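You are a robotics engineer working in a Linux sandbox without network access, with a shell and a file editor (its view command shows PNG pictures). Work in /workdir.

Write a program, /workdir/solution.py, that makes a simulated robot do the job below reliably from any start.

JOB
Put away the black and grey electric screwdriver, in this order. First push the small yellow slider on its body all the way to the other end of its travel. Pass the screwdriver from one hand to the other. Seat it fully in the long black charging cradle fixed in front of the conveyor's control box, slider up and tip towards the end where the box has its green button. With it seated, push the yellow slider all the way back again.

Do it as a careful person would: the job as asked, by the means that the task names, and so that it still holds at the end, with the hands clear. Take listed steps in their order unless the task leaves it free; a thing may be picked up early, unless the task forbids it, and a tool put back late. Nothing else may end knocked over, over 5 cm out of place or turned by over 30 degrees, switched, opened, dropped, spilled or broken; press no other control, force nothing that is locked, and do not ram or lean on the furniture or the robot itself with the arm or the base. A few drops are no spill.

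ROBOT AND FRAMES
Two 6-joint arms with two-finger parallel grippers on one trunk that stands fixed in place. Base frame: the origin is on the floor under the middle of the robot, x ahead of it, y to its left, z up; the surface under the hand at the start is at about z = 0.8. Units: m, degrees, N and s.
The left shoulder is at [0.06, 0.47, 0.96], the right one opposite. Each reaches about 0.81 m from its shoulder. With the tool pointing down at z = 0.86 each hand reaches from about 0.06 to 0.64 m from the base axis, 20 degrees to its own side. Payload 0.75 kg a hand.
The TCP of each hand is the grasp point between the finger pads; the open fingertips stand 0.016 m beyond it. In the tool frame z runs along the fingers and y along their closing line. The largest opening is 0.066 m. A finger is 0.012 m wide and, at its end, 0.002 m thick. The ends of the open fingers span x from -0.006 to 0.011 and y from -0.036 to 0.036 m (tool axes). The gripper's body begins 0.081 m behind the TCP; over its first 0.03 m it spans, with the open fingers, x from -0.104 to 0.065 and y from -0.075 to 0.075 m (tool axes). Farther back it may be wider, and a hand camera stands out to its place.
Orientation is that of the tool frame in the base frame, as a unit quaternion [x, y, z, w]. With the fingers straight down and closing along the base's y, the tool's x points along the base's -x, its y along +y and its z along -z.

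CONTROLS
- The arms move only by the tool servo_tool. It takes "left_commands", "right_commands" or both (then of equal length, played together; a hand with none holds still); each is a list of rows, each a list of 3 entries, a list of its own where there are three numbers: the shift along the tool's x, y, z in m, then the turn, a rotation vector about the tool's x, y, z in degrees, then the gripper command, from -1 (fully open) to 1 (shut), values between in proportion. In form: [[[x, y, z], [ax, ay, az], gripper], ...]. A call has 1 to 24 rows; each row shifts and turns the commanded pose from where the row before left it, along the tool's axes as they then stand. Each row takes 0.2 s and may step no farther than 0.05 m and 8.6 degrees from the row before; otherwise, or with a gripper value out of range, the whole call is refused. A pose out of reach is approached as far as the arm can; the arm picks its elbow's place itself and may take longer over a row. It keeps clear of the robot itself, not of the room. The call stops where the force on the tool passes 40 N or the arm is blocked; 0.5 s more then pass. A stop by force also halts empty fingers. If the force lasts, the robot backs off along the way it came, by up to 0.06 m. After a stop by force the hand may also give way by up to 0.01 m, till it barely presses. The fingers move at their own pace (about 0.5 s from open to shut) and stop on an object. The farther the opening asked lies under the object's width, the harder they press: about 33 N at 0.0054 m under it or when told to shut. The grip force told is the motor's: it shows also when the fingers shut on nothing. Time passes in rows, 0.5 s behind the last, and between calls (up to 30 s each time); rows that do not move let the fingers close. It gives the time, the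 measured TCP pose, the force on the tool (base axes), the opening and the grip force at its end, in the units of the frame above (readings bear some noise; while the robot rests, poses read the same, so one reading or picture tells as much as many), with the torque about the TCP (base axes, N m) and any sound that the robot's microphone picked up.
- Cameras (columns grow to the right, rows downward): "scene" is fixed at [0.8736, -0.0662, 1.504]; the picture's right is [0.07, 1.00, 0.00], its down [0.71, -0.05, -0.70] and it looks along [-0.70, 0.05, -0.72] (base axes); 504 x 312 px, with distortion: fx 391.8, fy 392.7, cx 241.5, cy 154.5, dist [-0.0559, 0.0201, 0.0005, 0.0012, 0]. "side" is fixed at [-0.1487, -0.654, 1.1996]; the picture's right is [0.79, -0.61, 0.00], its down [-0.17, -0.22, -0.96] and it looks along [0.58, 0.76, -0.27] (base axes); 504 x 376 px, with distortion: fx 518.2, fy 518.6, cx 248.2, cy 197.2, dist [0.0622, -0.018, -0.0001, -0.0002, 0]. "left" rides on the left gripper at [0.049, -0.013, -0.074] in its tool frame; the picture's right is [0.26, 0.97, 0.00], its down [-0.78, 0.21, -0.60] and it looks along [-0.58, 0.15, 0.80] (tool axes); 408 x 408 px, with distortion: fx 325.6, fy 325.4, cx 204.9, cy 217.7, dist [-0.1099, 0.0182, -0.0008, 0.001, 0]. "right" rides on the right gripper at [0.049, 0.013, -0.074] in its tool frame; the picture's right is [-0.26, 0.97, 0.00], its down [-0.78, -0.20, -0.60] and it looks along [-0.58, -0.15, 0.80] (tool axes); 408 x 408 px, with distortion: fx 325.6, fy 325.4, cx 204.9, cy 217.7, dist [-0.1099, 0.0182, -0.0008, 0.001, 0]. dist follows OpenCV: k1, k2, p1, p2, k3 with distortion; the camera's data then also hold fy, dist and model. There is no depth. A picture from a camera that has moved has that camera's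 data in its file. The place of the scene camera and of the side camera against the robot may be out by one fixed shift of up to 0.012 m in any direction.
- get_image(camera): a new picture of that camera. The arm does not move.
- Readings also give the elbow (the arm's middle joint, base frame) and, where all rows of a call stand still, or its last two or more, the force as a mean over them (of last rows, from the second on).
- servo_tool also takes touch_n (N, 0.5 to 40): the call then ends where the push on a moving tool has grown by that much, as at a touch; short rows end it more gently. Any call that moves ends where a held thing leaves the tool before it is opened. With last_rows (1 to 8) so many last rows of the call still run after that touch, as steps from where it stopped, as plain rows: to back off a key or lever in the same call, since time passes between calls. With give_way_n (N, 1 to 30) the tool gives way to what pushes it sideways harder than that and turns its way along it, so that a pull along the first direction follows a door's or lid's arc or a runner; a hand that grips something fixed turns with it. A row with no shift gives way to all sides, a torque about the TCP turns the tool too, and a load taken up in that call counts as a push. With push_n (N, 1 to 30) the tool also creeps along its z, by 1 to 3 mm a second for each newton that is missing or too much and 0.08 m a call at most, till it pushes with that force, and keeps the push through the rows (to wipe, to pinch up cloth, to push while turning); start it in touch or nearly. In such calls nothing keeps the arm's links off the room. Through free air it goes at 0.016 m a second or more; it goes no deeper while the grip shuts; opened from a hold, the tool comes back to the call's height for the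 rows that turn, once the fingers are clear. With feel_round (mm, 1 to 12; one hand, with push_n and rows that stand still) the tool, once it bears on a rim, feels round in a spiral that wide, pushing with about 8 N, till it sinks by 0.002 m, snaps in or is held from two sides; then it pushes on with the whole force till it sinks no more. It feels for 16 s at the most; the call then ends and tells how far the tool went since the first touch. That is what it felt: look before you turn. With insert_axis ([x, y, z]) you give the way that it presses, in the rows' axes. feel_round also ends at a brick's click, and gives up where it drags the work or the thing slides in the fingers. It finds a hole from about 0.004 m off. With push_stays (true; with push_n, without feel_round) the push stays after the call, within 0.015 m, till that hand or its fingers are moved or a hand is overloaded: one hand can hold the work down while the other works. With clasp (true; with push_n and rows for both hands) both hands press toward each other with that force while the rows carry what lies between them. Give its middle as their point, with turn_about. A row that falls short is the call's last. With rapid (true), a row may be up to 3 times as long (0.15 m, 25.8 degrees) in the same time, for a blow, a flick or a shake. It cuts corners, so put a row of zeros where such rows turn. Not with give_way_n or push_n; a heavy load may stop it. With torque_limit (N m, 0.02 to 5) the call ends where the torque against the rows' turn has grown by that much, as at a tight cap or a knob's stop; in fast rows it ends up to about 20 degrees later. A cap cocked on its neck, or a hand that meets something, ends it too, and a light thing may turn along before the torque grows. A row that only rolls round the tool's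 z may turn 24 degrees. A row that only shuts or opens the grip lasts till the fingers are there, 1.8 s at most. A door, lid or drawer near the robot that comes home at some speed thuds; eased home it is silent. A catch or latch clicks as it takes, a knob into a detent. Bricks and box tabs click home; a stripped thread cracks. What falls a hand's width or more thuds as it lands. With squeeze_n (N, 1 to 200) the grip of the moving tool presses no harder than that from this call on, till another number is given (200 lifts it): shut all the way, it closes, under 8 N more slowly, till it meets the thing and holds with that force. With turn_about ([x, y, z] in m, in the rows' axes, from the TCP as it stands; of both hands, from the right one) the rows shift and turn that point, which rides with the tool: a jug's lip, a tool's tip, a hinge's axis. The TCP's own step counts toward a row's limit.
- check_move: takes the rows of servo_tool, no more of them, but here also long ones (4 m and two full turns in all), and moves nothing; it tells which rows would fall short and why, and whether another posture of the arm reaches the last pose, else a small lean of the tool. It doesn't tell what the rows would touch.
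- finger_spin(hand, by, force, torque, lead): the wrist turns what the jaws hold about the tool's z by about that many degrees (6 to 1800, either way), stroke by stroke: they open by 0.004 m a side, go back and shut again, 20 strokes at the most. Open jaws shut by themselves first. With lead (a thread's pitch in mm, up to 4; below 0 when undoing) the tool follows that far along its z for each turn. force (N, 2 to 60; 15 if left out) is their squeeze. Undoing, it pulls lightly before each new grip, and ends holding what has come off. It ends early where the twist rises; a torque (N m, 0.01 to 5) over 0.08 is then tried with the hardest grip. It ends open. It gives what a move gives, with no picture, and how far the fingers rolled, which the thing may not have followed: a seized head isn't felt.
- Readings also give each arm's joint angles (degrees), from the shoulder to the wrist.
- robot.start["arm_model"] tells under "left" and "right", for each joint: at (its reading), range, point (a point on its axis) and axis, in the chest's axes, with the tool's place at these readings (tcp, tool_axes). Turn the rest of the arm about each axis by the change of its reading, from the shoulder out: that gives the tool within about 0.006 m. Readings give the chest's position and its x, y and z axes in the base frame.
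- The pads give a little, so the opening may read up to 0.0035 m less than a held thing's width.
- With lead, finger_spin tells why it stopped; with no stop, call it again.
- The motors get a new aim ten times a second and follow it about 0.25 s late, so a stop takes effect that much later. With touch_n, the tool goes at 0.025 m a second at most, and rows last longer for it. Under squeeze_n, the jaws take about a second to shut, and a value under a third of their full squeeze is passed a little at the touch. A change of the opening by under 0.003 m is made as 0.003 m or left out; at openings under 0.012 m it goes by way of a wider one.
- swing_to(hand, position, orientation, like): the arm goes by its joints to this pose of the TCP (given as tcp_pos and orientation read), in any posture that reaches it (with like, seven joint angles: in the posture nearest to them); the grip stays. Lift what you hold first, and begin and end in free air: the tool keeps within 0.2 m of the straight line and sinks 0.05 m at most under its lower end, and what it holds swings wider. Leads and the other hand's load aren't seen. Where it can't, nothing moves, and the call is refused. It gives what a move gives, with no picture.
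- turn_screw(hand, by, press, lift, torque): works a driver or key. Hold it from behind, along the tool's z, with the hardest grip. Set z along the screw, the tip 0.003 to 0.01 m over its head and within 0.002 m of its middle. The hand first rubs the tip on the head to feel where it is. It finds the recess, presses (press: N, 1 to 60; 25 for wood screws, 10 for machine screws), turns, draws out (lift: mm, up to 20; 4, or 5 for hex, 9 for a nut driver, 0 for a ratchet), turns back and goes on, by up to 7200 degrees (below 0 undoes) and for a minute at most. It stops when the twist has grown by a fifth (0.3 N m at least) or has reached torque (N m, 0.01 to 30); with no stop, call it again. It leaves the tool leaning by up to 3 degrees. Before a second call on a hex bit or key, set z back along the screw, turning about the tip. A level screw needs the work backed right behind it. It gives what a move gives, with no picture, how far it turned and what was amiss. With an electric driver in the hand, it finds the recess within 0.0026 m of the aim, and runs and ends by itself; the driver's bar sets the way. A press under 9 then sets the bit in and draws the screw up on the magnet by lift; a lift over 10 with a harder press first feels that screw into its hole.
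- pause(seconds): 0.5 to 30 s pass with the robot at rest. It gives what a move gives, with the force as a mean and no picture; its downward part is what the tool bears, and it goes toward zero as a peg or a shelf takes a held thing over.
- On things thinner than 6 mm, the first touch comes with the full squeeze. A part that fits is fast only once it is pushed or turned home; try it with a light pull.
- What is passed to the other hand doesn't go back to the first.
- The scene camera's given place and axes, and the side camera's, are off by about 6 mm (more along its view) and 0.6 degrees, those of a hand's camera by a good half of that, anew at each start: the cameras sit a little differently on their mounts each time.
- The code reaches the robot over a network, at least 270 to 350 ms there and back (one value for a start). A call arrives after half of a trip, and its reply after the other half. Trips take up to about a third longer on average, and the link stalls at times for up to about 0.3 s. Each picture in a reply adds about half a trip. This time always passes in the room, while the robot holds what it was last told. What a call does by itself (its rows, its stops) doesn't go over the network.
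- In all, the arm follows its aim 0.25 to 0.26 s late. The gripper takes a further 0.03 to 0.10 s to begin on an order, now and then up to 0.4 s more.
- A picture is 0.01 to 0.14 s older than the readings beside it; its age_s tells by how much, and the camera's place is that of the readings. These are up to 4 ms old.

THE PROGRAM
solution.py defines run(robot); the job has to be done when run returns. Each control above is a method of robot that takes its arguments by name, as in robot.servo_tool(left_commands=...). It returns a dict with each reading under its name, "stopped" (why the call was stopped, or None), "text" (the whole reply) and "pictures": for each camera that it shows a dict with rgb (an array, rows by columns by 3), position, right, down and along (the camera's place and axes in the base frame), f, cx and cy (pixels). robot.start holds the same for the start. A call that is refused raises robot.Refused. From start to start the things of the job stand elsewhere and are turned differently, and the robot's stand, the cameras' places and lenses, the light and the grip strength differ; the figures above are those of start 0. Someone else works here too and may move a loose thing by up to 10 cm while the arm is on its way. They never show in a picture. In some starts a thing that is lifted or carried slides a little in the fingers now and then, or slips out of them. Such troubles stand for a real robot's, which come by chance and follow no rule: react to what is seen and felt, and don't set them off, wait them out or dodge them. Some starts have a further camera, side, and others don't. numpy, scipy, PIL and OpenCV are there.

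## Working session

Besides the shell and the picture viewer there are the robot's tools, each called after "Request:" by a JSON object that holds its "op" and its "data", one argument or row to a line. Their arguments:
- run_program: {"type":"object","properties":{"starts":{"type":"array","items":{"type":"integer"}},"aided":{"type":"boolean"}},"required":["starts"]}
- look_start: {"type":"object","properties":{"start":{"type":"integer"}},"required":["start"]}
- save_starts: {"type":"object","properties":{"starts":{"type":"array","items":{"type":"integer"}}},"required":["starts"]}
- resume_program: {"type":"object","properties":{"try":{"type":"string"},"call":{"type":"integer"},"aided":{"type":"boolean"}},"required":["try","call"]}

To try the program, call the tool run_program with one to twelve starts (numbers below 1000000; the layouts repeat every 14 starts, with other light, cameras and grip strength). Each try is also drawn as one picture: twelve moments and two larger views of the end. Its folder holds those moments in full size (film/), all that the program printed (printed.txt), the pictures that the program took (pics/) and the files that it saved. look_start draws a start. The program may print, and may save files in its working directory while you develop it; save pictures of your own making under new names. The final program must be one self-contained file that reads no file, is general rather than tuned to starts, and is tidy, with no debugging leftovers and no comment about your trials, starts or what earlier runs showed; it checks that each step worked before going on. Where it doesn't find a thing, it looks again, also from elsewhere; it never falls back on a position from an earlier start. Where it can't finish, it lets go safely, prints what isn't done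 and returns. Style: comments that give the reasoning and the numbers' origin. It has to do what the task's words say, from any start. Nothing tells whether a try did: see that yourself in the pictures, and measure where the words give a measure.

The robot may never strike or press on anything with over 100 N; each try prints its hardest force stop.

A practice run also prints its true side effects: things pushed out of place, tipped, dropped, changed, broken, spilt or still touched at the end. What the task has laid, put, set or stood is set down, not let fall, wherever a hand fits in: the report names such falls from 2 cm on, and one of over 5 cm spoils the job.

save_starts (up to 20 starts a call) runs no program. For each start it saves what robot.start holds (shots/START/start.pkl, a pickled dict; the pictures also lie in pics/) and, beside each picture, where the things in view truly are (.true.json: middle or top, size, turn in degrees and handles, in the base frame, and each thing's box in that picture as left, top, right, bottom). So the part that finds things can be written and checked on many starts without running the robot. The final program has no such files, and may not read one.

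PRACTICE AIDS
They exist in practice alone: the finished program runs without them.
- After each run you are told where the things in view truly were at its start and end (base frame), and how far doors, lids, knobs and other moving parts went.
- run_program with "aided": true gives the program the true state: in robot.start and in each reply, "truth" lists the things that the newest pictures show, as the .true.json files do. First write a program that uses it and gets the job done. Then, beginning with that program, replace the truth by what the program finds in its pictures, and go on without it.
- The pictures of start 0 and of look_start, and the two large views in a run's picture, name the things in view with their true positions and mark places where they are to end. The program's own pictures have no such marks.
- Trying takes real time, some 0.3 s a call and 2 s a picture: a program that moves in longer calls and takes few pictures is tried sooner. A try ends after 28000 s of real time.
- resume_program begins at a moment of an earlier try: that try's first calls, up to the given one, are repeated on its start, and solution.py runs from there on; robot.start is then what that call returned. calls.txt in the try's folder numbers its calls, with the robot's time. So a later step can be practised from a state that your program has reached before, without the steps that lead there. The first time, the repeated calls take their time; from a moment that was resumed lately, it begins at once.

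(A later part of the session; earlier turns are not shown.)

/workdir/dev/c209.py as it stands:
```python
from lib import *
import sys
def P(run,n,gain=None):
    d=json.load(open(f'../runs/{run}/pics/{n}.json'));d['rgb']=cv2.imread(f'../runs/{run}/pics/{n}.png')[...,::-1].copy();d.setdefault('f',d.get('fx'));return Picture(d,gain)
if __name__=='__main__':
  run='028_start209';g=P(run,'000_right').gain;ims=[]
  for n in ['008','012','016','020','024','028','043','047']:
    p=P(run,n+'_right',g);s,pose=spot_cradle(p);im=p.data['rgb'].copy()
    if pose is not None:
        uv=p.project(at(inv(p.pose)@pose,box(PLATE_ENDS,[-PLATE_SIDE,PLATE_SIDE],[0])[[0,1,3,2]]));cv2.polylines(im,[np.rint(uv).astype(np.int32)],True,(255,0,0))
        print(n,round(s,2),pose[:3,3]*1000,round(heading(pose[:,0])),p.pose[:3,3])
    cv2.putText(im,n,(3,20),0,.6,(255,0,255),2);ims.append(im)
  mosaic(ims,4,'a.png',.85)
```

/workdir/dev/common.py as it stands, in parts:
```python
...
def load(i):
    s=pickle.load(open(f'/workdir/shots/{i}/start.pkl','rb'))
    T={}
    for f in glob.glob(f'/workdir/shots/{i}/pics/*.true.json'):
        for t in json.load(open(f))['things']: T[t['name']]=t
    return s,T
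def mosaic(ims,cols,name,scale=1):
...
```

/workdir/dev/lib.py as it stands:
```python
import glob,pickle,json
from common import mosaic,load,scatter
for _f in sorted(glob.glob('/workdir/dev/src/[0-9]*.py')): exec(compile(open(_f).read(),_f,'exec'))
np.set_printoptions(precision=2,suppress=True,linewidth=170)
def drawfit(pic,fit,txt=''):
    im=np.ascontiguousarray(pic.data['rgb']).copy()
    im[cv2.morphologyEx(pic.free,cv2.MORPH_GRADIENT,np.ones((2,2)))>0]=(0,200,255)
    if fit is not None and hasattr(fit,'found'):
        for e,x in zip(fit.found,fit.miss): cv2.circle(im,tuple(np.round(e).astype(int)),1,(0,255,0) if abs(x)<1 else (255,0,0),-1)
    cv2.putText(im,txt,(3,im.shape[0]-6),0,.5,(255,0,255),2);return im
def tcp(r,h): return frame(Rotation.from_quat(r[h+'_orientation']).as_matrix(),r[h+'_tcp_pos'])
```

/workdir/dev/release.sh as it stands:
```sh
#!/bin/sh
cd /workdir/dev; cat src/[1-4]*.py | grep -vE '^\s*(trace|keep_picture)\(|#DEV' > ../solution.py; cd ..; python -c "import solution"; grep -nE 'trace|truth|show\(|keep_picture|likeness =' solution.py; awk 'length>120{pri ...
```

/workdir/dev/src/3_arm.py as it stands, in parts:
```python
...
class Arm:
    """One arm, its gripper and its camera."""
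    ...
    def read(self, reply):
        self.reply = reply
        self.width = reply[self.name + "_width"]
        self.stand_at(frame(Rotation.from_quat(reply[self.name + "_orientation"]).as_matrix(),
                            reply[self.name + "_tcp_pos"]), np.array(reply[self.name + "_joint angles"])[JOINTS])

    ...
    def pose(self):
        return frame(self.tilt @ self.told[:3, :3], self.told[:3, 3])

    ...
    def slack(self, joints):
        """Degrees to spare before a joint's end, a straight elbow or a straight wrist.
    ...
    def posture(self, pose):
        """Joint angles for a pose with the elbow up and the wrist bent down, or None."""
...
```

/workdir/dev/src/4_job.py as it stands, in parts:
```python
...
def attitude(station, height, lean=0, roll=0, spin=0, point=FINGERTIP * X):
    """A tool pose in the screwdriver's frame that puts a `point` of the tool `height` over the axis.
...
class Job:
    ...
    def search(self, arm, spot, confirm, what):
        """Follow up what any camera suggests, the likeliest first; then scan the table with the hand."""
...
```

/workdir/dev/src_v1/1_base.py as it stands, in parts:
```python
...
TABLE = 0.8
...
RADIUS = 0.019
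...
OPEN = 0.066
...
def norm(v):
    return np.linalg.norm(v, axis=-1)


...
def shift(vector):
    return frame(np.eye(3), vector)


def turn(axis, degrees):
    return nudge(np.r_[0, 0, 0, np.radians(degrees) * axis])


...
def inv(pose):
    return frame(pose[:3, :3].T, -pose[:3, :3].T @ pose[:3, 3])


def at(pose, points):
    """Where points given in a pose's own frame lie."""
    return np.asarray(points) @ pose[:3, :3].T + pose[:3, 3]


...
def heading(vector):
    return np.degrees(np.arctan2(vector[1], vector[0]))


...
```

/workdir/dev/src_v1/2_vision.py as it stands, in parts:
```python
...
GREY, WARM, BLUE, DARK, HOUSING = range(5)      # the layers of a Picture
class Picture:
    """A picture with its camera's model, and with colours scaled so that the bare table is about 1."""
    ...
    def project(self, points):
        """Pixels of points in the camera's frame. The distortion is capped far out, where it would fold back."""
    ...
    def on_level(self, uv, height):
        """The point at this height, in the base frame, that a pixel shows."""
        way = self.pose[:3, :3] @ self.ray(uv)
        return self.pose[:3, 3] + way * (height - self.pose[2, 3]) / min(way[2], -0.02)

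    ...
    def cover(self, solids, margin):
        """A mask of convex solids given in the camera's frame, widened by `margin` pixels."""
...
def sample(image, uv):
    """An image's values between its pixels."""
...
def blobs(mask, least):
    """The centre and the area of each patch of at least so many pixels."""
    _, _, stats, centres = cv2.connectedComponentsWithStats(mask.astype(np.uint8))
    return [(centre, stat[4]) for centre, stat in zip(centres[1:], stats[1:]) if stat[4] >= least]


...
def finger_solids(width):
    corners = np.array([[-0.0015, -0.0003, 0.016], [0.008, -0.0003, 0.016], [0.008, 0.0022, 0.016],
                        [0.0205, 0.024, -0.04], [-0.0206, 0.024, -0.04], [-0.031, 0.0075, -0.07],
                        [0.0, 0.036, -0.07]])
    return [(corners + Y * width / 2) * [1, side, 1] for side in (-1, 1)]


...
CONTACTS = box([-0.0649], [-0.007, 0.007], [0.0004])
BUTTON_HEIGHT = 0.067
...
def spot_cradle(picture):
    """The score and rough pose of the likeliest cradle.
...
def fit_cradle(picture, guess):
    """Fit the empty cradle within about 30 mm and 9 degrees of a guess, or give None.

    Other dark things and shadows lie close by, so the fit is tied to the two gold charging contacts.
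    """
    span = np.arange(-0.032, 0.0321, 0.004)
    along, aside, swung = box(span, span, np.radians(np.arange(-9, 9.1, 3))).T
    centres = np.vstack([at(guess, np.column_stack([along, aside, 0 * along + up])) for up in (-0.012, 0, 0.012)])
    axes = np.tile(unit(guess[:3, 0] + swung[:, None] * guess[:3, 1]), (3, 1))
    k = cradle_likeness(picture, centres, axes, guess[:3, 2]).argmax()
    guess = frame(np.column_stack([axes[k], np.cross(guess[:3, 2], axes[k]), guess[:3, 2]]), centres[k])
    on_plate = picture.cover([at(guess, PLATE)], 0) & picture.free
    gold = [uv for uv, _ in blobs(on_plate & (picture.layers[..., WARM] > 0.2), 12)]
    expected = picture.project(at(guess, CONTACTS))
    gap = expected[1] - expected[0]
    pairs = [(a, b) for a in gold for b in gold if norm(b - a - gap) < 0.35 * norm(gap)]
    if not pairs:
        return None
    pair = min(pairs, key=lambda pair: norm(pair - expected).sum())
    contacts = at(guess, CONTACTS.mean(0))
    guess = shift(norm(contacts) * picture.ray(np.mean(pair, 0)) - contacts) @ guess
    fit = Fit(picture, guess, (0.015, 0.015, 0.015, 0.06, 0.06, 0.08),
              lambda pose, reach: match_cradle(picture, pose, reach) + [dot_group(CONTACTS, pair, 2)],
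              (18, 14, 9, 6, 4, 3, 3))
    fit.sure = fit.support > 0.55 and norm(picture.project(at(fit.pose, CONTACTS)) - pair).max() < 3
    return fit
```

View /workdir/view/a.png

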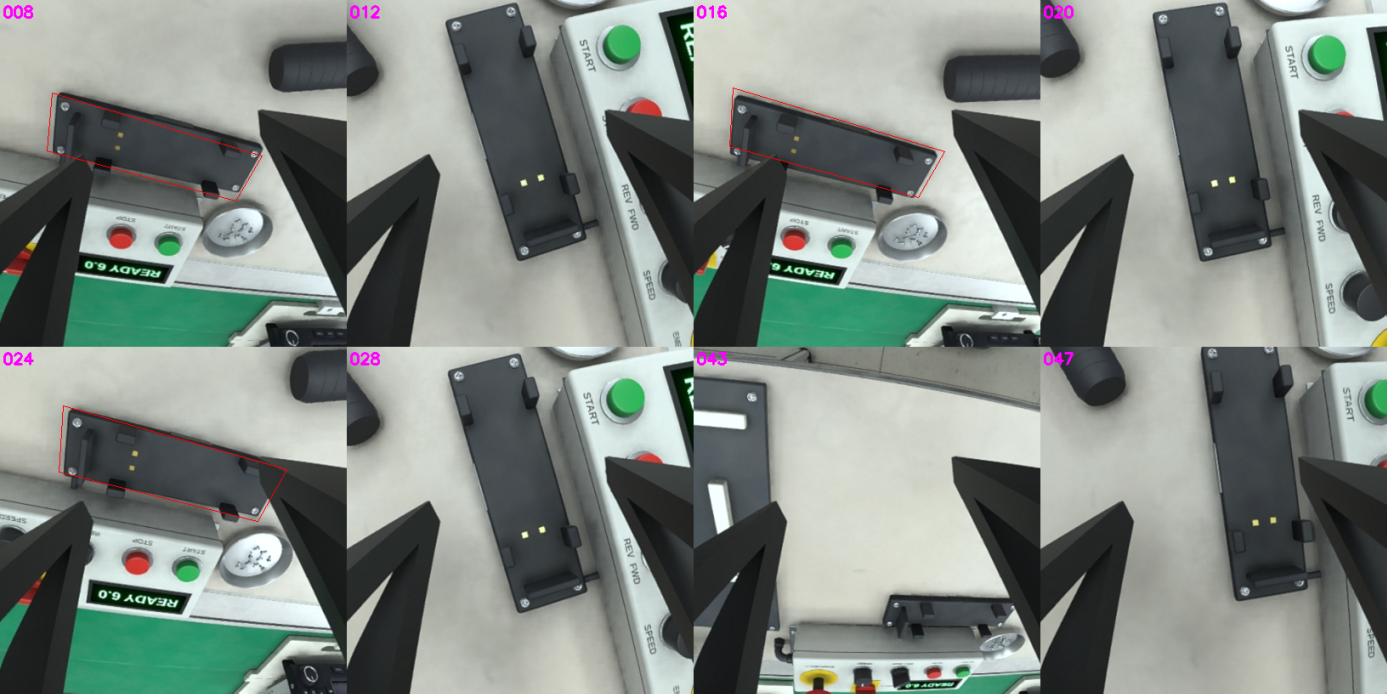

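```bash
cd /workdir/dev; cat > c2.py <<'E'
from c209 import *
import re,os
from multiprocessing import Pool
CR={0:(.517,-.15),1:(.517,-.1),2:(.517,-.1),3:(.517,-.1),4:(.517,-.15),5:(.567,-.15),6:(.567,-.05),7:(.517,-.15),8:(.517,-.15),9:(.517,-.15),10:(.517,-.1),11:(.567,-.1),12:(.517,-.05),13:(.567,-.15)}
def views(run):
    "pictures of the empty cradle from the measuring poses"
    fs=sorted(os.path.basename(f)[:-4] for f in glob.glob(f'../runs/{run}/pics/*.png'));out=[]
    for n in fs:
        if 'scene' in n and int(n[:3])>12: break
        if 'right' in n and int(n[:3])>6:
            d=json.load(open(f'../runs/{run}/pics/{n}.json'))
            if d['along'][2]<-.95 and d['position'][0]>.44: out.append(n)
    return out
S0,_=load(0);MOUNT=inv(tcp(S0,'right'))@Picture(S0['pictures']['right']).pose
def one(run):
    s=int(re.search(r'start(\d+)',run)[1]);g=P(run,'000_right').gain;rng=np.random.default_rng(s);out=[]
    for n in views(run):
        p=P(run,n,g);p.free=1-p.cover([at(inv(MOUNT),f) for f in finger_solids(OPEN)],12)
        res=[]
        for k in range(3):
            G=shift(np.r_[CR[s%14],.815]+rng.uniform(-1,1,3)*[.012,.018,.005])@turn(Z,90+rng.uniform(-3,3))
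            f=fit_cradle(p,inv(p.pose)@G);res.append(f if f is not None and f.sure else None)
        ok=[f for f in res if f];st=None
        if ok:
            uv=p.project(at(ok[0].pose,CONTACTS));v=sample(p.layers,uv).mean(0);b=sample(p.layers,p.project(at(ok[0].pose,CONTACTS+.012*X))).mean(0);st=(v[GREY],v[WARM],b[GREY],b[WARM])
        out.append((run,n,len(ok),st,ok[0].pose if ok else None))
    return out
if __name__=='__main__':
    runs=[os.path.basename(r) for r in sorted(glob.glob('../runs/0*_start*')) if int(os.path.basename(r)[:3]) not in(26,) and int(os.path.basename(r)[:3])>=11]
    with Pool(2) as p: R=sum(p.map(one,runs),[])
    pickle.dump(R,open(sys.argv[1],'wb'))
    print(len(R),[(r[0][4:],r[1][:3],r[2]) for r in R if r[2]<3])
    print(np.percentile([r[3] for r in R if r[3]],[0,5,50,95,100],axis=0).T)
E
time python c2.py old.pkl; python - <<'E'
from c209 import *
run='028_start209';g=P(run,'000_right').gain;p=P(run,'012_right',g)
print(p.layers[211:220,204:213,WARM].round(2)[2:7]);print(p.layers[211:220,204:213,GREY].round(2)[2:7])
E
```

```text
210 [('start26', '012', 0), ('start39', '012', 0), ('start39', '020', 0), ('start209', '012', 0), ('start209', '020', 0), ('start209', '028', 0)]
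[[ 0.71  0.83  0.95  1.11  1.24]
 [ 0.28  0.35  0.52  0.63  0.66]
 [ 0.2   0.23  0.26  0.31  0.34]
 [-0.04 -0.03 -0.03 -0.02 -0.01]]
[[0.08 0.11 0.13 0.14 0.15 0.14 0.13 0.09 0.06]
 [0.08 0.12 0.15 0.16 0.16 0.16 0.15 0.11 0.07]
 [0.09 0.13 0.16 0.17 0.17 0.17 0.16 0.13 0.08]
 [0.08 0.13 0.16 0.17 0.17 0.17 0.16 0.13 0.09]
 [0.07 0.11 0.14 0.16 0.16 0.15 0.14 0.11 0.07]]
[[0.59 0.81 0.92 0.96 0.97 0.95 0.82 0.56 0.34]
 [0.55 0.85 0.97 0.98 0.98 0.97 0.87 0.63 0.38]
 [0.49 0.81 0.96 0.98 0.98 0.97 0.9  0.7  0.44]
 [0.44 0.74 0.92 0.97 0.96 0.95 0.9  0.76 0.51]
 [0.36 0.62 0.84 0.9  0.88 0.84 0.77 0.64 0.46]]
real	0m40.095s
user	1m16.455s
sys	0m2.636s
```

```bash
cd /workdir/dev; python - <<'E'
p='src/2_vision.py';s=open(p).read()
def rep(a,b):
    global s
    assert s.count(a)==1,(s.count(a),a);s=s.replace(a,b)
rep('''    gold = [uv for uv, _ in blobs(on_plate & (picture.layers[..., WARM] > 0.2), 12)]
''','''    # Gold may glint white, so brightness and warmth are added: that gives over 1, against the plate's 0.3.
    shiny = picture.layers[..., GREY] + picture.layers[..., WARM] > 0.65
    gold = [uv for uv, _ in blobs(shiny, 12) if sample(on_plate, uv) > 0.5]
''')
open(p,'w').write(s)
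E
python c2.py new.pkl; python - <<'E'
import pickle,numpy as np
a,b=(pickle.load(open(f,'rb')) for f in('old.pkl','new.pkl'))
d=[1000*np.linalg.norm(x[4][:3,3]-y[4][:3,3]) for x,y in zip(a,b) if x[4] is not None and y[4] is not None]
print('pose change mm',np.percentile(d,[50,95,100]).round(2))
E
for r in ../runs/02[348]_start*; do printf "%s " ${r##*start}; awk '{printf "%s", ($4=="get_image"?"I":".")} END{print ""}' $r/calls.txt; done
```

```text
210 []
[[ 0.71  0.83  0.95  1.1   1.24]
 [ 0.22  0.32  0.52  0.63  0.66]
 [ 0.2   0.23  0.26  0.31  0.34]
 [-0.04 -0.03 -0.03 -0.02 -0.01]]
pose change mm [0.04 0.13 0.22]
100 .IIII.I.I..I.I..IIII.II.I.I.I......I...I.I..I....I..I.I..I.I...I...IIII..II.I.I.I..I...I.......I..I.I.........I..I..
101 .IIII.I..I.I..IIII.II.I.I.I.......I...I.I..I...I..I.I.I.I...I.I......I..I.I..........I.I.
102 .IIII.I..I.I..IIII.II.I.I.I.......I..I.I..I....I...I.I.I.I...I..I.......I..I.I........I.I..
103 .IIII.I..I.I..IIII.II.I.I.I.......I..I.I..I...I...I.I..I.I...I.I......I..I.I.........I.I..
104 .IIII.I..I.I.IIII.II.I.I.I........I..I.I..I...I..I.I.I.I...I.I......I.I.I..........I.I..
105 .IIII.I..I.I.IIII.II.I.I.I.......I..I.I..I...I...I.I..I.I....I.I.......I.I.I.........I.I.
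106 .IIII.I..I.I..IIIII.II.I.I.I........I..I.I..I...I..I.I.I.I...I.I.......I..I.I..........I.I..
107 .IIII.I..I.I.IIII.II.I.I.I.........I..I.I..I...I..I.I.I.I...I.I.......I..I.I.......I.I.
108 .IIII.I..I.I..IIII.II.I.I.I......I..I.I...I...I..I..I.I.I...I.I.......I..I.I..........I..I..
109 .IIII.I..I.I..IIII.II.I.I.I.......I...I.I..I....I..I.I.I.I...I.I......I..I.I........I..I.
110 .IIII.I..I.I..IIII.II.I.I.I.......I..I.I..I..I..I.I..I.I...I..I.......I..I.I..........I.I..
111 .IIII.I..I.I..IIII.II.I.I.I.......I..I.I..I...I.....IIII.II.I.I.I..I...I..I.I..I.I...I..I.......I..I.I..........I..I..
112 .IIII.I..I.I..IIII.II.I.I.I........I...I.I..I...I..I.I..I.I...I.I.......I..I.I.......I.I..
113 .IIII.I..I.I.IIII.II.I.I.I.......I..I.I..I..I..I.I.I.I...I..I......I..I.I.......I.I..
114 .IIII.I..I.I..IIII.II.I.I.I.......I...I.I..I....I..I.I.I.I...I.I.......I..I.I.......I..I..
115 .IIII.I..I.I..IIII.II.I.I.I.......I...I.I...I....I..I.I.I.I...I..I.......I..I.I.............I.I..
116 .IIII.I..I.I..IIII.II.I.I.I.......I..I.I..I....I..I.I.I.I...I.I......I..I.I.......I..I..
117 .IIII.I..I.I..IIII.II.I.I.I........I..I.I..I...I...I.I.I.I...I.I......I..I.I............I.I..
118 .IIII.I.IIII.I..I.I.IIII.II.I.I.I.............I..I.I..I..I..I.I..I.I...I..I.......I.I.I..........I.I.
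200 .IIII.I..I.I..IIII.II.I.I.I........I...I.I..I.....I..I.I.I.I...I.I......I..I.I........I..I..
201 .IIII.I..I.I..IIII.II.I.I.I......I..I.I...I.....I..I.I.I.I...I..I......I..I.I........I.I..
202 .IIII.I..I.I.IIII.II.I.I.I..........I..I.I..I...I..I.I.I.I...I..I......I..I.I..........I.I.
203 .IIII.I..I.I.IIII.II.I.I.I......I..I.I..I...I...I.I.I.I....I.I......I.I.I.........I.I.
204 .IIII.I..I.I..IIII.II.I.I.I..........I..I.I..I...I..I.I.I.I...I.I......I..I.I........I.I..
205 .IIII.I..I.I.IIII.II.I.I.I.......I..I.I..I...I...I.I.I.I....I.I.......I.I.I............I.I.
206 .IIII.I.I..I.I..IIII.II.I.I.I.......I..I.I..I......IIII.II.I.I.I..I...I..I.I..I.I...I..I......I..I.I........I.I..
207 .IIII.I..I.I.IIII.II.I.I.I.......I...I.I..I...IIII.II.I..I.I..I....I..I.I..I.I...I..I.......I..I.I.........I.I.
208 .IIII.I..I.I..IIII.II.I.I.I.......I...I.I..I...IIII.II.I.I.I..I..I..I.I..I.I...I..I.......I..I.I.......I.I..
209 .IIII.I..I..I..I..I..I..I.I.I.I.I..I.I..IIII.II.I.I.I......I..I.I..I...I..I.I.I.I...I..I......I..I.I.........I..I..
210 .IIII.I..I.I..IIII.II.I.I.I.........I...I.I..I...I..I.I.I.I...I.I......I..I.I.......I.I.
211 .IIII.I..I.I.IIII.II.I.I.I.......I...I.I..I...I..I.I..I.I...I..I.......I.I.I.........I.I..
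```

```bash
cd /workdir/dev; cat > c3.py <<'E'
from c2 import *
ims=[];sc=[]
for r in sorted(glob.glob('../runs/02[3478]_start*')):
    run=os.path.basename(r);g=P(run,'000_right').gain
    fs=sorted(os.path.basename(f)[:-4] for f in glob.glob(f'{r}/pics/*_right.png'))[2:4]
    p=P(run,fs[0],g);p.free=1-p.cover([at(inv(MOUNT),f) for f in finger_solids(OPEN)],4);s=spot_cradle(p)[0]
    h=spot_cradle(P(run,'002_scene'));c=CR[int(run[9:])%14]
    sc.append('%s:%.2f/%.2f/%s'%(run[9:],s,h[0],'-' if h[1] is None else round(1000*norm(h[1][:2,3]-c))))
    if s<.35: ims+=[P(run,n,g).data['rgb'] for n in fs]
print(' '.join(sc));mosaic(ims,4,'a.png',.8)
E
python c3.py
```

```text
100:0.82/0.96/8 101:0.80/0.97/7 102:0.76/0.62/10 103:0.72/0.71/10 104:0.59/0.90/15 105:0.86/0.75/28 106:0.66/0.65/8 107:0.66/0.57/4 108:0.77/0.69/4 109:0.69/0.95/17 110:0.77/0.93/14 111:0.79/0.97/3 112:0.62/0.86/10 113:0.70/0.58/5 114:0.75/0.75/16 115:0.73/0.98/10 116:0.66/0.62/14 117:0.76/0.95/4 118:0.68/0.94/2 109:0.69/0.95/17 118:0.66/0.94/2 200:0.58/0.91/16 201:0.77/0.97/1 202:0.61/0.87/12 203:0.67/0.95/9 204:0.72/0.89/11 205:0.65/0.00/- 206:0.00/0.77/20 207:0.73/0.93/11 208:0.73/0.63/13 209:0.62/0.87/16 210:0.64/0.96/16 211:0.76/0.70/18
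```

View /workdir/view/a.png

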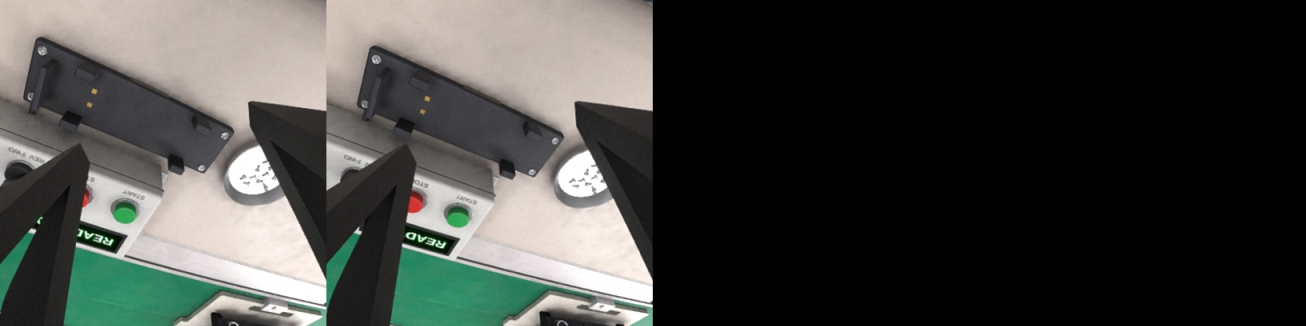

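```bash
cd /workdir/dev; cat > c4.py <<'E'
from c2 import *
import lib
lib.trace=lambda *a:None
class R: start=S0
arm=Arm(R,'right')
def sl(g,h):
    o=[]
    for roll in(-6,-12,-18,-24,-30):
        q=arm.posture(g@attitude(-0.027,RADIUS+h,-28,roll));o.append('--' if q is None else 'e%.0f/w%.0f/s%.0f'%(q[2],q[4],arm.slack(q)))
    return ' '.join(o)
run='023_start100';g=P(run,'000_right').gain
for n in('002_scene','003_side','004_right','005_left','008_right','010_right'):
    p=P(run,n,g if 'right' in n else None);s,pose=spot_cradle(p)
    if pose is not None: print(n,round(s,2),pose[:3,3]*1000,round(heading(pose[:,0])),p.pose[:3,3],sl(pose,.1))
for c in sorted(set(CR.values())):
    for d,h in((0,90),(.015,85),(.015,95),(-.015,85),(-.015,95)): print(c,d,h,sl(shift([c[0]+d,c[1]+d,.812])@turn(Z,h),.1))
E
python c4.py
```

```text
002_scene 0.96 [512.7  -92.86 812.  ] 92 [0.83 0.2  1.65] e74/w58/s36 e83/w48/s41 e92/w38/s34 e99/w29/s25 e106/w19/s15
004_right 0.47 [ 549.89 -111.65  812.  ] 87 [0.24 0.02 1.1 ] e69/w59/s32 e78/w49/s37 e87/w39/s35 e94/w30/s26 e101/w20/s16
008_right 0.82 [ 522.2  -117.05  812.  ] 93 [ 0.42 -0.15  1.05] e75/w59/s36 e84/w50/s41 e93/w40/s36 e100/w30/s26 e107/w20/s16
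010_right 0.73 [ 526.7  -115.59  812.  ] 88 [ 0.45 -0.16  1.04] e76/w57/s37 e85/w47/s41 e93/w38/s34 e100/w28/s24 e107/w18/s14
(0.517, -0.15) 0 90 e83/w56/s41 e91/w47/s43 e99/w38/s34 e106/w28/s24 e113/w18/s14
(0.517, -0.15) 0.015 85 e79/w55/s39 e88/w45/s41 e95/w36/s32 e102/w26/s22 e108/w17/s13
(0.517, -0.15) 0.015 95 e73/w62/s35 e83/w52/s40 e92/w42/s38 e100/w33/s29 e107/w23/s19
(0.517, -0.15) -0.015 85 e91/w51/s46 e99/w42/s38 e106/w33/s29 e112/w24/s20 e118/w14/s10
(0.517, -0.15) -0.015 95 e86/w58/s43 e95/w49/s45 e103/w40/s36 e110/w30/s26 e117/w21/s17
(0.517, -0.1) 0 90 e75/w57/s36 e84/w47/s41 e92/w38/s34 e99/w28/s24 e106/w18/s14
(0.517, -0.1) 0.015 85 e71/w56/s34 e80/w47/s38 e87/w37/s33 e94/w28/s24 e100/w19/s15
(0.517, -0.1) 0.015 95 e65/w63/s30 e75/w53/s36 e85/w43/s39 e93/w32/s28 e100/w22/s18
(0.517, -0.1) -0.015 85 e85/w51/s42 e92/w42/s38 e99/w33/s29 e105/w24/s20 e111/w15/s11
(0.517, -0.1) -0.015 95 e79/w58/s39 e88/w49/s43 e96/w39/s35 e104/w29/s25 e111/w19/s15
(0.517, -0.05) 0 90 e66/w59/s31 e75/w49/s36 e84/w39/s35 e91/w30/s26 e98/w20/s16
(0.517, -0.05) 0.015 85 e60/w59/s26 e69/w49/s32 e78/w40/s36 e85/w31/s27 e91/w23/s19
(0.517, -0.05) 0.015 95 e53/w66/s19 e65/w55/s30 e75/w44/s35 e84/w34/s30 e92/w24/s20
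(0.517, -0.05) -0.015 85 e76/w53/s37 e84/w44/s40 e91/w35/s31 e97/w26/s22 e103/w18/s14
(0.517, -0.05) -0.015 95 e71/w59/s34 e80/w49/s39 e89/w40/s36 e96/w30/s26 e103/w20/s16
(0.567, -0.15) 0 90 e67/w63/s32 e78/w53/s37 e87/w43/s39 e95/w33/s29 e102/w23/s19
(0.567, -0.15) 0.015 85 e63/w62/s29 e73/w52/s35 e82/w42/s38 e91/w32/s28 e98/w21/s17
(0.567, -0.15) 0.015 95 e55/w70/s21 e68/w59/s31 e78/w48/s37 e88/w38/s34 e96/w28/s24
(0.567, -0.15) -0.015 85 e77/w57/s37 e86/w48/s42 e94/w38/s34 e102/w28/s24 e108/w18/s14
(0.567, -0.15) -0.015 95 e71/w65/s34 e81/w55/s39 e91/w45/s41 e99/w35/s31 e106/w26/s22
(0.567, -0.1) 0 90 e58/w65/s24 e70/w54/s33 e80/w43/s37 e88/w33/s29 e96/w23/s19
(0.567, -0.1) 0.015 85 e52/w65/s18 e64/w54/s29 e74/w43/s34 e83/w33/s29 e90/w24/s20
(0.567, -0.1) 0.015 95 e43/w73/s9 e59/w61/s25 e70/w49/s32 e80/w38/s34 e89/w28/s24
(0.567, -0.1) -0.015 85 e70/w58/s33 e79/w48/s38 e87/w39/s35 e95/w29/s25 e101/w19/s15
(0.567, -0.1) -0.015 95 e63/w65/s29 e75/w55/s35 e84/w45/s40 e93/w34/s30 e100/w24/s20
(0.567, -0.05) 0 90 e45/w68/s11 e59/w56/s25 e70/w46/s32 e79/w35/s31 e87/w25/s21
(0.567, -0.05) 0.015 85 e36/w70/s2 e52/w58/s18 e63/w47/s28 e72/w37/s32 e80/w27/s23
(0.567, -0.05) 0.015 95 -- e45/w65/s11 e60/w52/s26 e71/w41/s31 e80/w30/s26
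(0.567, -0.05) -0.015 85 e60/w60/s26 e70/w50/s33 e79/w40/s36 e86/w31/s27 e93/w22/s18
(0.567, -0.05) -0.015 95 e52/w68/s18 e65/w56/s30 e76/w46/s35 e85/w35/s31 e93/w25/s21
```

View /workdir/runs/023_start100/pics/008_right.png

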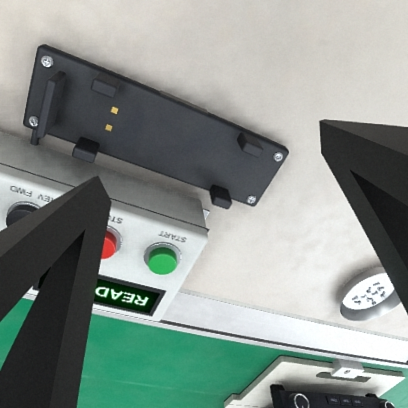

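```bash
cd /workdir/dev; python - <<'E'
from c2 import *
run='023_start100';p=P(run,'008_right',P(run,'000_right').gain);r,g,b=cv2.split(p.rgb)
for uv,area in blobs(cv2.morphologyEx(((r>1.8*g)&(r>1.8*b)&(r>.45)).astype(np.uint8),cv2.MORPH_OPEN,np.ones((3,3))),15):
    pl=p.on_level(uv,TABLE+BUTTON_HEIGHT);print(uv,area*(at(inv(p.pose),pl)[2]/p.focal[0])**2)
E
grep -n "def peer_at" -A28 src/4_job.py
```

```text
[108.17 245.83] 0.0001509535463908713
94:    def peer_at(self, arm, place):
95-        """A picture of a place on the table, which the hand's slanting camera has in view from 0.17 m up."""
96-        self.rise(arm)
97-        inward = shift([place[0], place[1], TABLE]) @ turn(Z, heading(arm.shoulder - place))
98-        for back in np.arange(0.03, 0.3, 0.03):
99-            pose = inward @ attitude(back, 0.17)
100-            if arm.reaches([pose], 14):
101-                arm.move(pose, 0.2)
102-                break
103-        return arm.look()
104-
105-    def search(self, arm, spot, confirm, what):
106-        """Follow up what any camera suggests, the likeliest first; then scan the table with the hand."""
107-        self.park(arm.other)
108-        fixed = [name for name in ("scene", "side") if name in self.robot.start["pictures"]]
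109-        pictures = [Picture(self.robot.get_image(camera=name)["pictures"][name]) for name in fixed]
110-        hints = sorted(map(spot, pictures + [arm.look(), arm.other.look()]), key=lambda hint: -hint[0])
111-        trace("hints", [(round(float(s), 2), p[:3, 3]) for s, p in hints if p is not None])
112-        places = [pose[:3, 3] for score, pose in hints if score > 0.35]
113-        for place in places + list(box([0.5, 0.33], np.array([0.35, 0.15, -0.05, -0.2]) * arm.side, [TABLE])):
114-            score, pose = spot(self.peer_at(arm, place))
115-            trace("peer", place, score)
116-            if score > 0.3 and confirm(pose):
117-                return
118-        raise Trouble(f"the {what} was not found")
119-
120-    def find_driver(self, arm):
121-        if self.driver is None:
122-            self.search(arm, spot_driver, lambda pose: self.see(arm, pose), "screwdriver")
```

```bash
cd /workdir/dev; python - <<'E'
p='src/4_job.py';s=open(p).read()
def rep(a,b):
    global s
    assert s.count(a)==1,(s.count(a),a);s=s.replace(a,b)
rep('''        """Follow up what any camera suggests, the likeliest first; then scan the table with the hand."""
''','''        """Follow up what any camera suggests, the likeliest first; then scan the table with the hand.

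        A finger hides about 5 cm of the table, so each suggested place gets a second look from that far aside.
        """
''')
rep("places = [pose[:3, 3] for score, pose in hints if score > 0.35]",
    "places = [pose[:3, 3] + aside * arm.side * Y for aside in (0, 0.05) for score, pose in hints if score > 0.35]")
open(p,'w').write(s)
E
./release.sh; cp ../solution.py release_v3.py
```

```text
 1369  8506 67042 solution.py
```

Request:
{"op": "run_program", "data": {
  "starts": [300,301,302,303,304,305,306,307,308,309,310,311]
}}

```text
start 300: the program ran to its end; ended at 183 s after 92 calls; force stops 0; side effects: none; picture: runs/029_start300/film.png
truly, at the start (base frame, m): screwdriver direction slider middle [0.369, -0.006, 0.841], slid to 0.0 (shut 0.0, open 0.009); electric screwdriver middle [0.359, -0.042, 0.819], turned -106.0 degrees; charging cradle top [0.567, -0.05, 0.812], turned -90.0 degrees; screwdriver bit middle [0.394, 0.078, 0.819], turned to 0.0 degrees (shut 0.0, open 360.0); screwdriver chuck middle [0.387, 0.053, 0.819], slid to -0.0 (shut 0.0, open 0.003); belt speed dial middle [0.638, -0.202, 0.87], turned to 0.0 degrees (shut -135.0, open 135.0); belt direction switch middle [0.638, -0.147, 0.87], turned to 45.0 degrees (shut -45.0, open 45.0); red stop button middle [0.638, -0.095, 0.866], slid to -0.0 (shut 0.0, open 0.004); emergency stop button middle [0.665, -0.263, 0.884], slid to 0.0 (shut 0.0, open 0.006); green start button middle [0.638, -0.048, 0.866], slid to -0.0 (shut 0.0, open 0.004); main switch middle [0.692, -0.19, 0.87], turned to 90.0 degrees (shut 0.0, open 90.0); lid middle [0.678, -0.41, 0.943], turned -90.0 degrees; detergent bottle middle [0.678, -0.41, 0.874], turned -90.0 degrees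; steel screw dish middle [0.584, 0.085, 0.809], turned -90.0 degrees; contact block slider middle [0.586, -0.51, 0.845], slid to 0.045 (shut 0.0, open 0.045)
truly, at the end (base frame, m): screwdriver direction slider middle [0.568, -0.011, 0.853], slid to 0.0 (shut 0.0, open 0.009); electric screwdriver middle [0.568, -0.048, 0.831], turned -90.0 degrees; charging cradle top [0.567, -0.05, 0.812], turned -90.0 degrees; contact block slider middle [0.586, -0.51, 0.845], slid to 0.045 (shut 0.0, open 0.045); lid middle [0.678, -0.41, 0.943], turned -90.0 degrees; black test lead middle [0.589, -0.594, 0.866]; emergency stop button middle [0.665, -0.263, 0.884], slid to 0.0 (shut 0.0, open 0.006); belt speed dial middle [0.638, -0.202, 0.87], turned to 0.0 degrees (shut -135.0, open 135.0); detergent bottle middle [0.678, -0.41, 0.874], turned -90.0 degrees; test supply switch middle [0.53, -0.695, 0.884], turned to -45.0 degrees (shut -45.0, open 45.0); belt direction switch middle [0.638, -0.147, 0.87], turned to 45.0 degrees (shut -45.0, open 45.0); screwdriver bit middle [0.568, 0.077, 0.831], turned to -0.0 degrees (shut 0.0, open 360.0); cross screwdriver middle [0.43, -0.74, 0.815], turned -86.0 degrees; antistatic brush middle [0.35, -0.731, 0.805], turned -96.0 degrees; steel screw dish middle [0.584, 0.085, 0.809], turned -90.0 degrees; screwdriver chuck middle [0.568, 0.051, 0.831], slid to -0.0 (shut 0.0, open 0.003)
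truly, parts that move: screwdriver direction slider slides from 0 (shut) to 9 (open) mm: 0 at the start, 0 to 9 on the way, 0 at the end; screwdriver bit turns from 0 (shut) to 360 (open) degrees: 0 at the start, 0 to 0 on the way, -0 at the end; screwdriver chuck slides from 0 (shut) to 3 (open) mm: -0 at the start, -0 to -0 on the way, -0 at the end; belt speed dial turns from -135 (shut) to 135 (open) degrees: 0 at the start, 0 to 0 on the way, 0 at the end; belt direction switch turns from -45 (shut) to 45 (open) degrees: 45 at the start, 45 to 45 on the way, 45 at the end; red stop button slides from 0 (shut) to 4 (open) mm: -0 at the start, -0 to -0 on the way, -0 at the end; emergency stop button slides from 0 (shut) to 6 (open) mm: 0 at the start, 0 to 0 on the way, 0 at the end; green start button slides from 0 (shut) to 4 (open) mm: -0 at the start, -0 to -0 on the way, -0 at the end
Done.

start 301: the program ran to its end; ended at 176 s after 88 calls; force stops 0; side effects: none; picture: runs/029_start301/film.png
truly, at the start (base frame, m): screwdriver direction slider middle [0.294, -0.026, 0.841], slid to 0.0 (shut 0.0, open 0.009); electric screwdriver middle [0.289, -0.063, 0.819], turned -97.0 degrees; charging cradle top [0.517, -0.15, 0.812], turned -90.0 degrees; screwdriver bit middle [0.304, 0.061, 0.819], turned to -0.0 degrees (shut 0.0, open 360.0); screwdriver chuck middle [0.301, 0.035, 0.819], slid to -0.0 (shut 0.0, open 0.003); pan head screw middle [0.535, -0.019, 0.807], turned 137.0 degrees; pan head screw middle [0.538, -0.007, 0.807], turned -62.0 degrees; belt speed dial middle [0.588, -0.302, 0.87], turned to 0.0 degrees (shut -135.0, open 135.0); pan head screw middle [0.547, 0.006, 0.807], turned 9.0 degrees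; pan head screw middle [0.549, -0.008, 0.807], turned 155.0 degrees; pan head screw middle [0.546, -0.021, 0.807], turned 19.0 degrees; steel screw dish middle [0.549, -0.015, 0.809], turned -90.0 degrees; belt direction switch middle [0.588, -0.247, 0.87], turned to 45.0 degrees (shut -45.0, open 45.0); pan head screw middle [0.56, -0.007, 0.807], turned -68.0 degrees; emergency stop button middle [0.615, -0.363, 0.884], slid to 0.0 (shut 0.0, open 0.006); pan head screw middle [0.559, -0.019, 0.807], turned 142.0 degrees
truly, at the end (base frame, m): screwdriver direction slider middle [0.518, -0.115, 0.853], slid to 0.0001 (shut 0.0, open 0.009); electric screwdriver middle [0.518, -0.152, 0.831], turned -90.0 degrees; charging cradle top [0.517, -0.15, 0.812], turned -90.0 degrees; belt speed dial middle [0.588, -0.302, 0.87], turned to 0.0 degrees (shut -135.0, open 135.0); emergency stop button middle [0.615, -0.363, 0.884], slid to 0.0 (shut 0.0, open 0.006); belt direction switch middle [0.588, -0.247, 0.87], turned to 45.0 degrees (shut -45.0, open 45.0); red stop button middle [0.588, -0.195, 0.866], slid to -0.0 (shut 0.0, open 0.004); lid middle [0.628, -0.51, 0.943], turned -90.0 degrees; main switch middle [0.642, -0.29, 0.87], turned to 90.0 degrees (shut 0.0, open 90.0); contact block slider middle [0.536, -0.61, 0.845], slid to 0.045 (shut 0.0, open 0.045); green start button middle [0.588, -0.148, 0.866], slid to -0.0 (shut 0.0, open 0.004); detergent bottle middle [0.628, -0.51, 0.874], turned -90.0 degrees; yellow code scanner middle [0.535, 0.61, 0.813], turned -90.0 degrees; screwdriver chuck middle [0.518, -0.053, 0.831], slid to -0.0 (shut 0.0, open 0.003); black test lead middle [0.539, -0.694, 0.866]; screwdriver bit middle [0.518, -0.027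, 0.831], turned to -0.0 degrees (shut 0.0, open 360.0)
truly, parts that move: screwdriver direction slider slides from 0 (shut) to 9 (open) mm: 0 at the start, 0 to 9 on the way, 0.1 at the end; screwdriver bit turns from 0 (shut) to 360 (open) degrees: -0 at the start, -0 to -0 on the way, -0 at the end; screwdriver chuck slides from 0 (shut) to 3 (open) mm: -0 at the start, -0 to -0 on the way, -0 at the end; belt speed dial turns from -135 (shut) to 135 (open) degrees: 0 at the start, 0 to 0 on the way, 0 at the end; belt direction switch turns from -45 (shut) to 45 (open) degrees: 45 at the start, 45 to 45 on the way, 45 at the end; emergency stop button slides from 0 (shut) to 6 (open) mm: 0 at the start, 0 to 0 on the way, 0 at the end; red stop button slides from 0 (shut) to 4 (open) mm: -0 at the start, -0 to -0 on the way, -0 at the end; main switch turns from 0 (shut) to 90 (open) degrees: 90 at the start, 90 to 90 on the way, 90 at the end
Done.

start 302: the program ran to its end; ended at 190 s after 93 calls; force stops 0; side effects: none; picture: runs/029_start302/film.png
truly, at the start (base frame, m): screwdriver direction slider middle [0.339, -0.02, 0.841], slid to 0.0 (shut 0.0, open 0.009); electric screwdriver middle [0.352, -0.055, 0.819], turned -69.0 degrees; charging cradle top [0.517, -0.15, 0.812], turned -90.0 degrees; screwdriver bit middle [0.309, 0.062, 0.819], turned to -0.0 degrees (shut 0.0, open 360.0); screwdriver chuck middle [0.318, 0.038, 0.819], slid to -0.0 (shut 0.0, open 0.003); belt speed dial middle [0.588, -0.302, 0.87], turned to 0.0 degrees (shut -135.0, open 135.0); emergency stop button middle [0.615, -0.363, 0.884], slid to 0.0 (shut 0.0, open 0.006); belt direction switch middle [0.588, -0.247, 0.87], turned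 to 45.0 degrees (shut -45.0, open 45.0); red stop button middle [0.588, -0.195, 0.866], slid to -0.0 (shut 0.0, open 0.004); main switch middle [0.642, -0.29, 0.87], turned to 90.0 degrees (shut 0.0, open 90.0); lid middle [0.628, -0.51, 0.943], turned -90.0 degrees; green start button middle [0.588, -0.148, 0.866], slid to -0.0 (shut 0.0, open 0.004); pan head screw middle [0.538, -0.008, 0.807], turned 155.0 degrees; steel screw dish middle [0.538, -0.015, 0.809], turned -90.0 degrees; detergent bottle middle [0.628, -0.51, 0.874], turned -90.0 degrees; pan head screw middle [0.549, -0.007, 0.807], turned -68.0 degrees
truly, at the end (base frame, m): screwdriver direction slider middle [0.517, -0.114, 0.853], slid to 0.0 (shut 0.0, open 0.009); electric screwdriver middle [0.517, -0.151, 0.831], turned -90.0 degrees; charging cradle top [0.517, -0.15, 0.812], turned -90.0 degrees; belt speed dial middle [0.588, -0.302, 0.87], turned to 0.0 degrees (shut -135.0, open 135.0); belt direction switch middle [0.588, -0.247, 0.87], turned to 45.0 degrees (shut -45.0, open 45.0); emergency stop button middle [0.615, -0.363, 0.884], slid to 0.0 (shut 0.0, open 0.006); red stop button middle [0.588, -0.195, 0.866], slid to -0.0 (shut 0.0, open 0.004); lid middle [0.628, -0.51, 0.943], turned -90.0 degrees; main switch middle [0.642, -0.29, 0.87], turned to 90.0 degrees (shut 0.0, open 90.0); contact block slider middle [0.536, -0.61, 0.845], slid to 0.045 (shut 0.0, open 0.045); green start button middle [0.588, -0.148, 0.866], slid to -0.0 (shut 0.0, open 0.004); detergent bottle middle [0.628, -0.51, 0.874], turned -90.0 degrees; yellow code scanner middle [0.535, 0.61, 0.813], turned -90.0 degrees; screwdriver chuck middle [0.517, -0.052, 0.831], slid to -0.0 (shut 0.0, open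 0.003); screwdriver bit middle [0.517, -0.026, 0.831], turned to 0.0 degrees (shut 0.0, open 360.0); black test lead middle [0.539, -0.694, 0.866]
truly, parts that move: screwdriver direction slider slides from 0 (shut) to 9 (open) mm: 0 at the start, 0 to 9 on the way, 0 at the end; screwdriver bit turns from 0 (shut) to 360 (open) degrees: -0 at the start, -0 to -0 on the way, 0 at the end; screwdriver chuck slides from 0 (shut) to 3 (open) mm: -0 at the start, -0 to -0 on the way, -0 at the end; belt speed dial turns from -135 (shut) to 135 (open) degrees: 0 at the start, 0 to 0 on the way, 0 at the end; emergency stop button slides from 0 (shut) to 6 (open) mm: 0 at the start, 0 to 0 on the way, 0 at the end; belt direction switch turns from -45 (shut) to 45 (open) degrees: 45 at the start, 45 to 45 on the way, 45 at the end; red stop button slides from 0 (shut) to 4 (open) mm: -0 at the start, -0 to -0 on the way, -0 at the end; main switch turns from 0 (shut) to 90 (open) degrees: 90 at the start, 90 to 90 on the way, 90 at the end
Done.

start 303: the program ran to its end; ended at 183 s after 90 calls; force stops 0; side effects: none; picture: runs/029_start303/film.png
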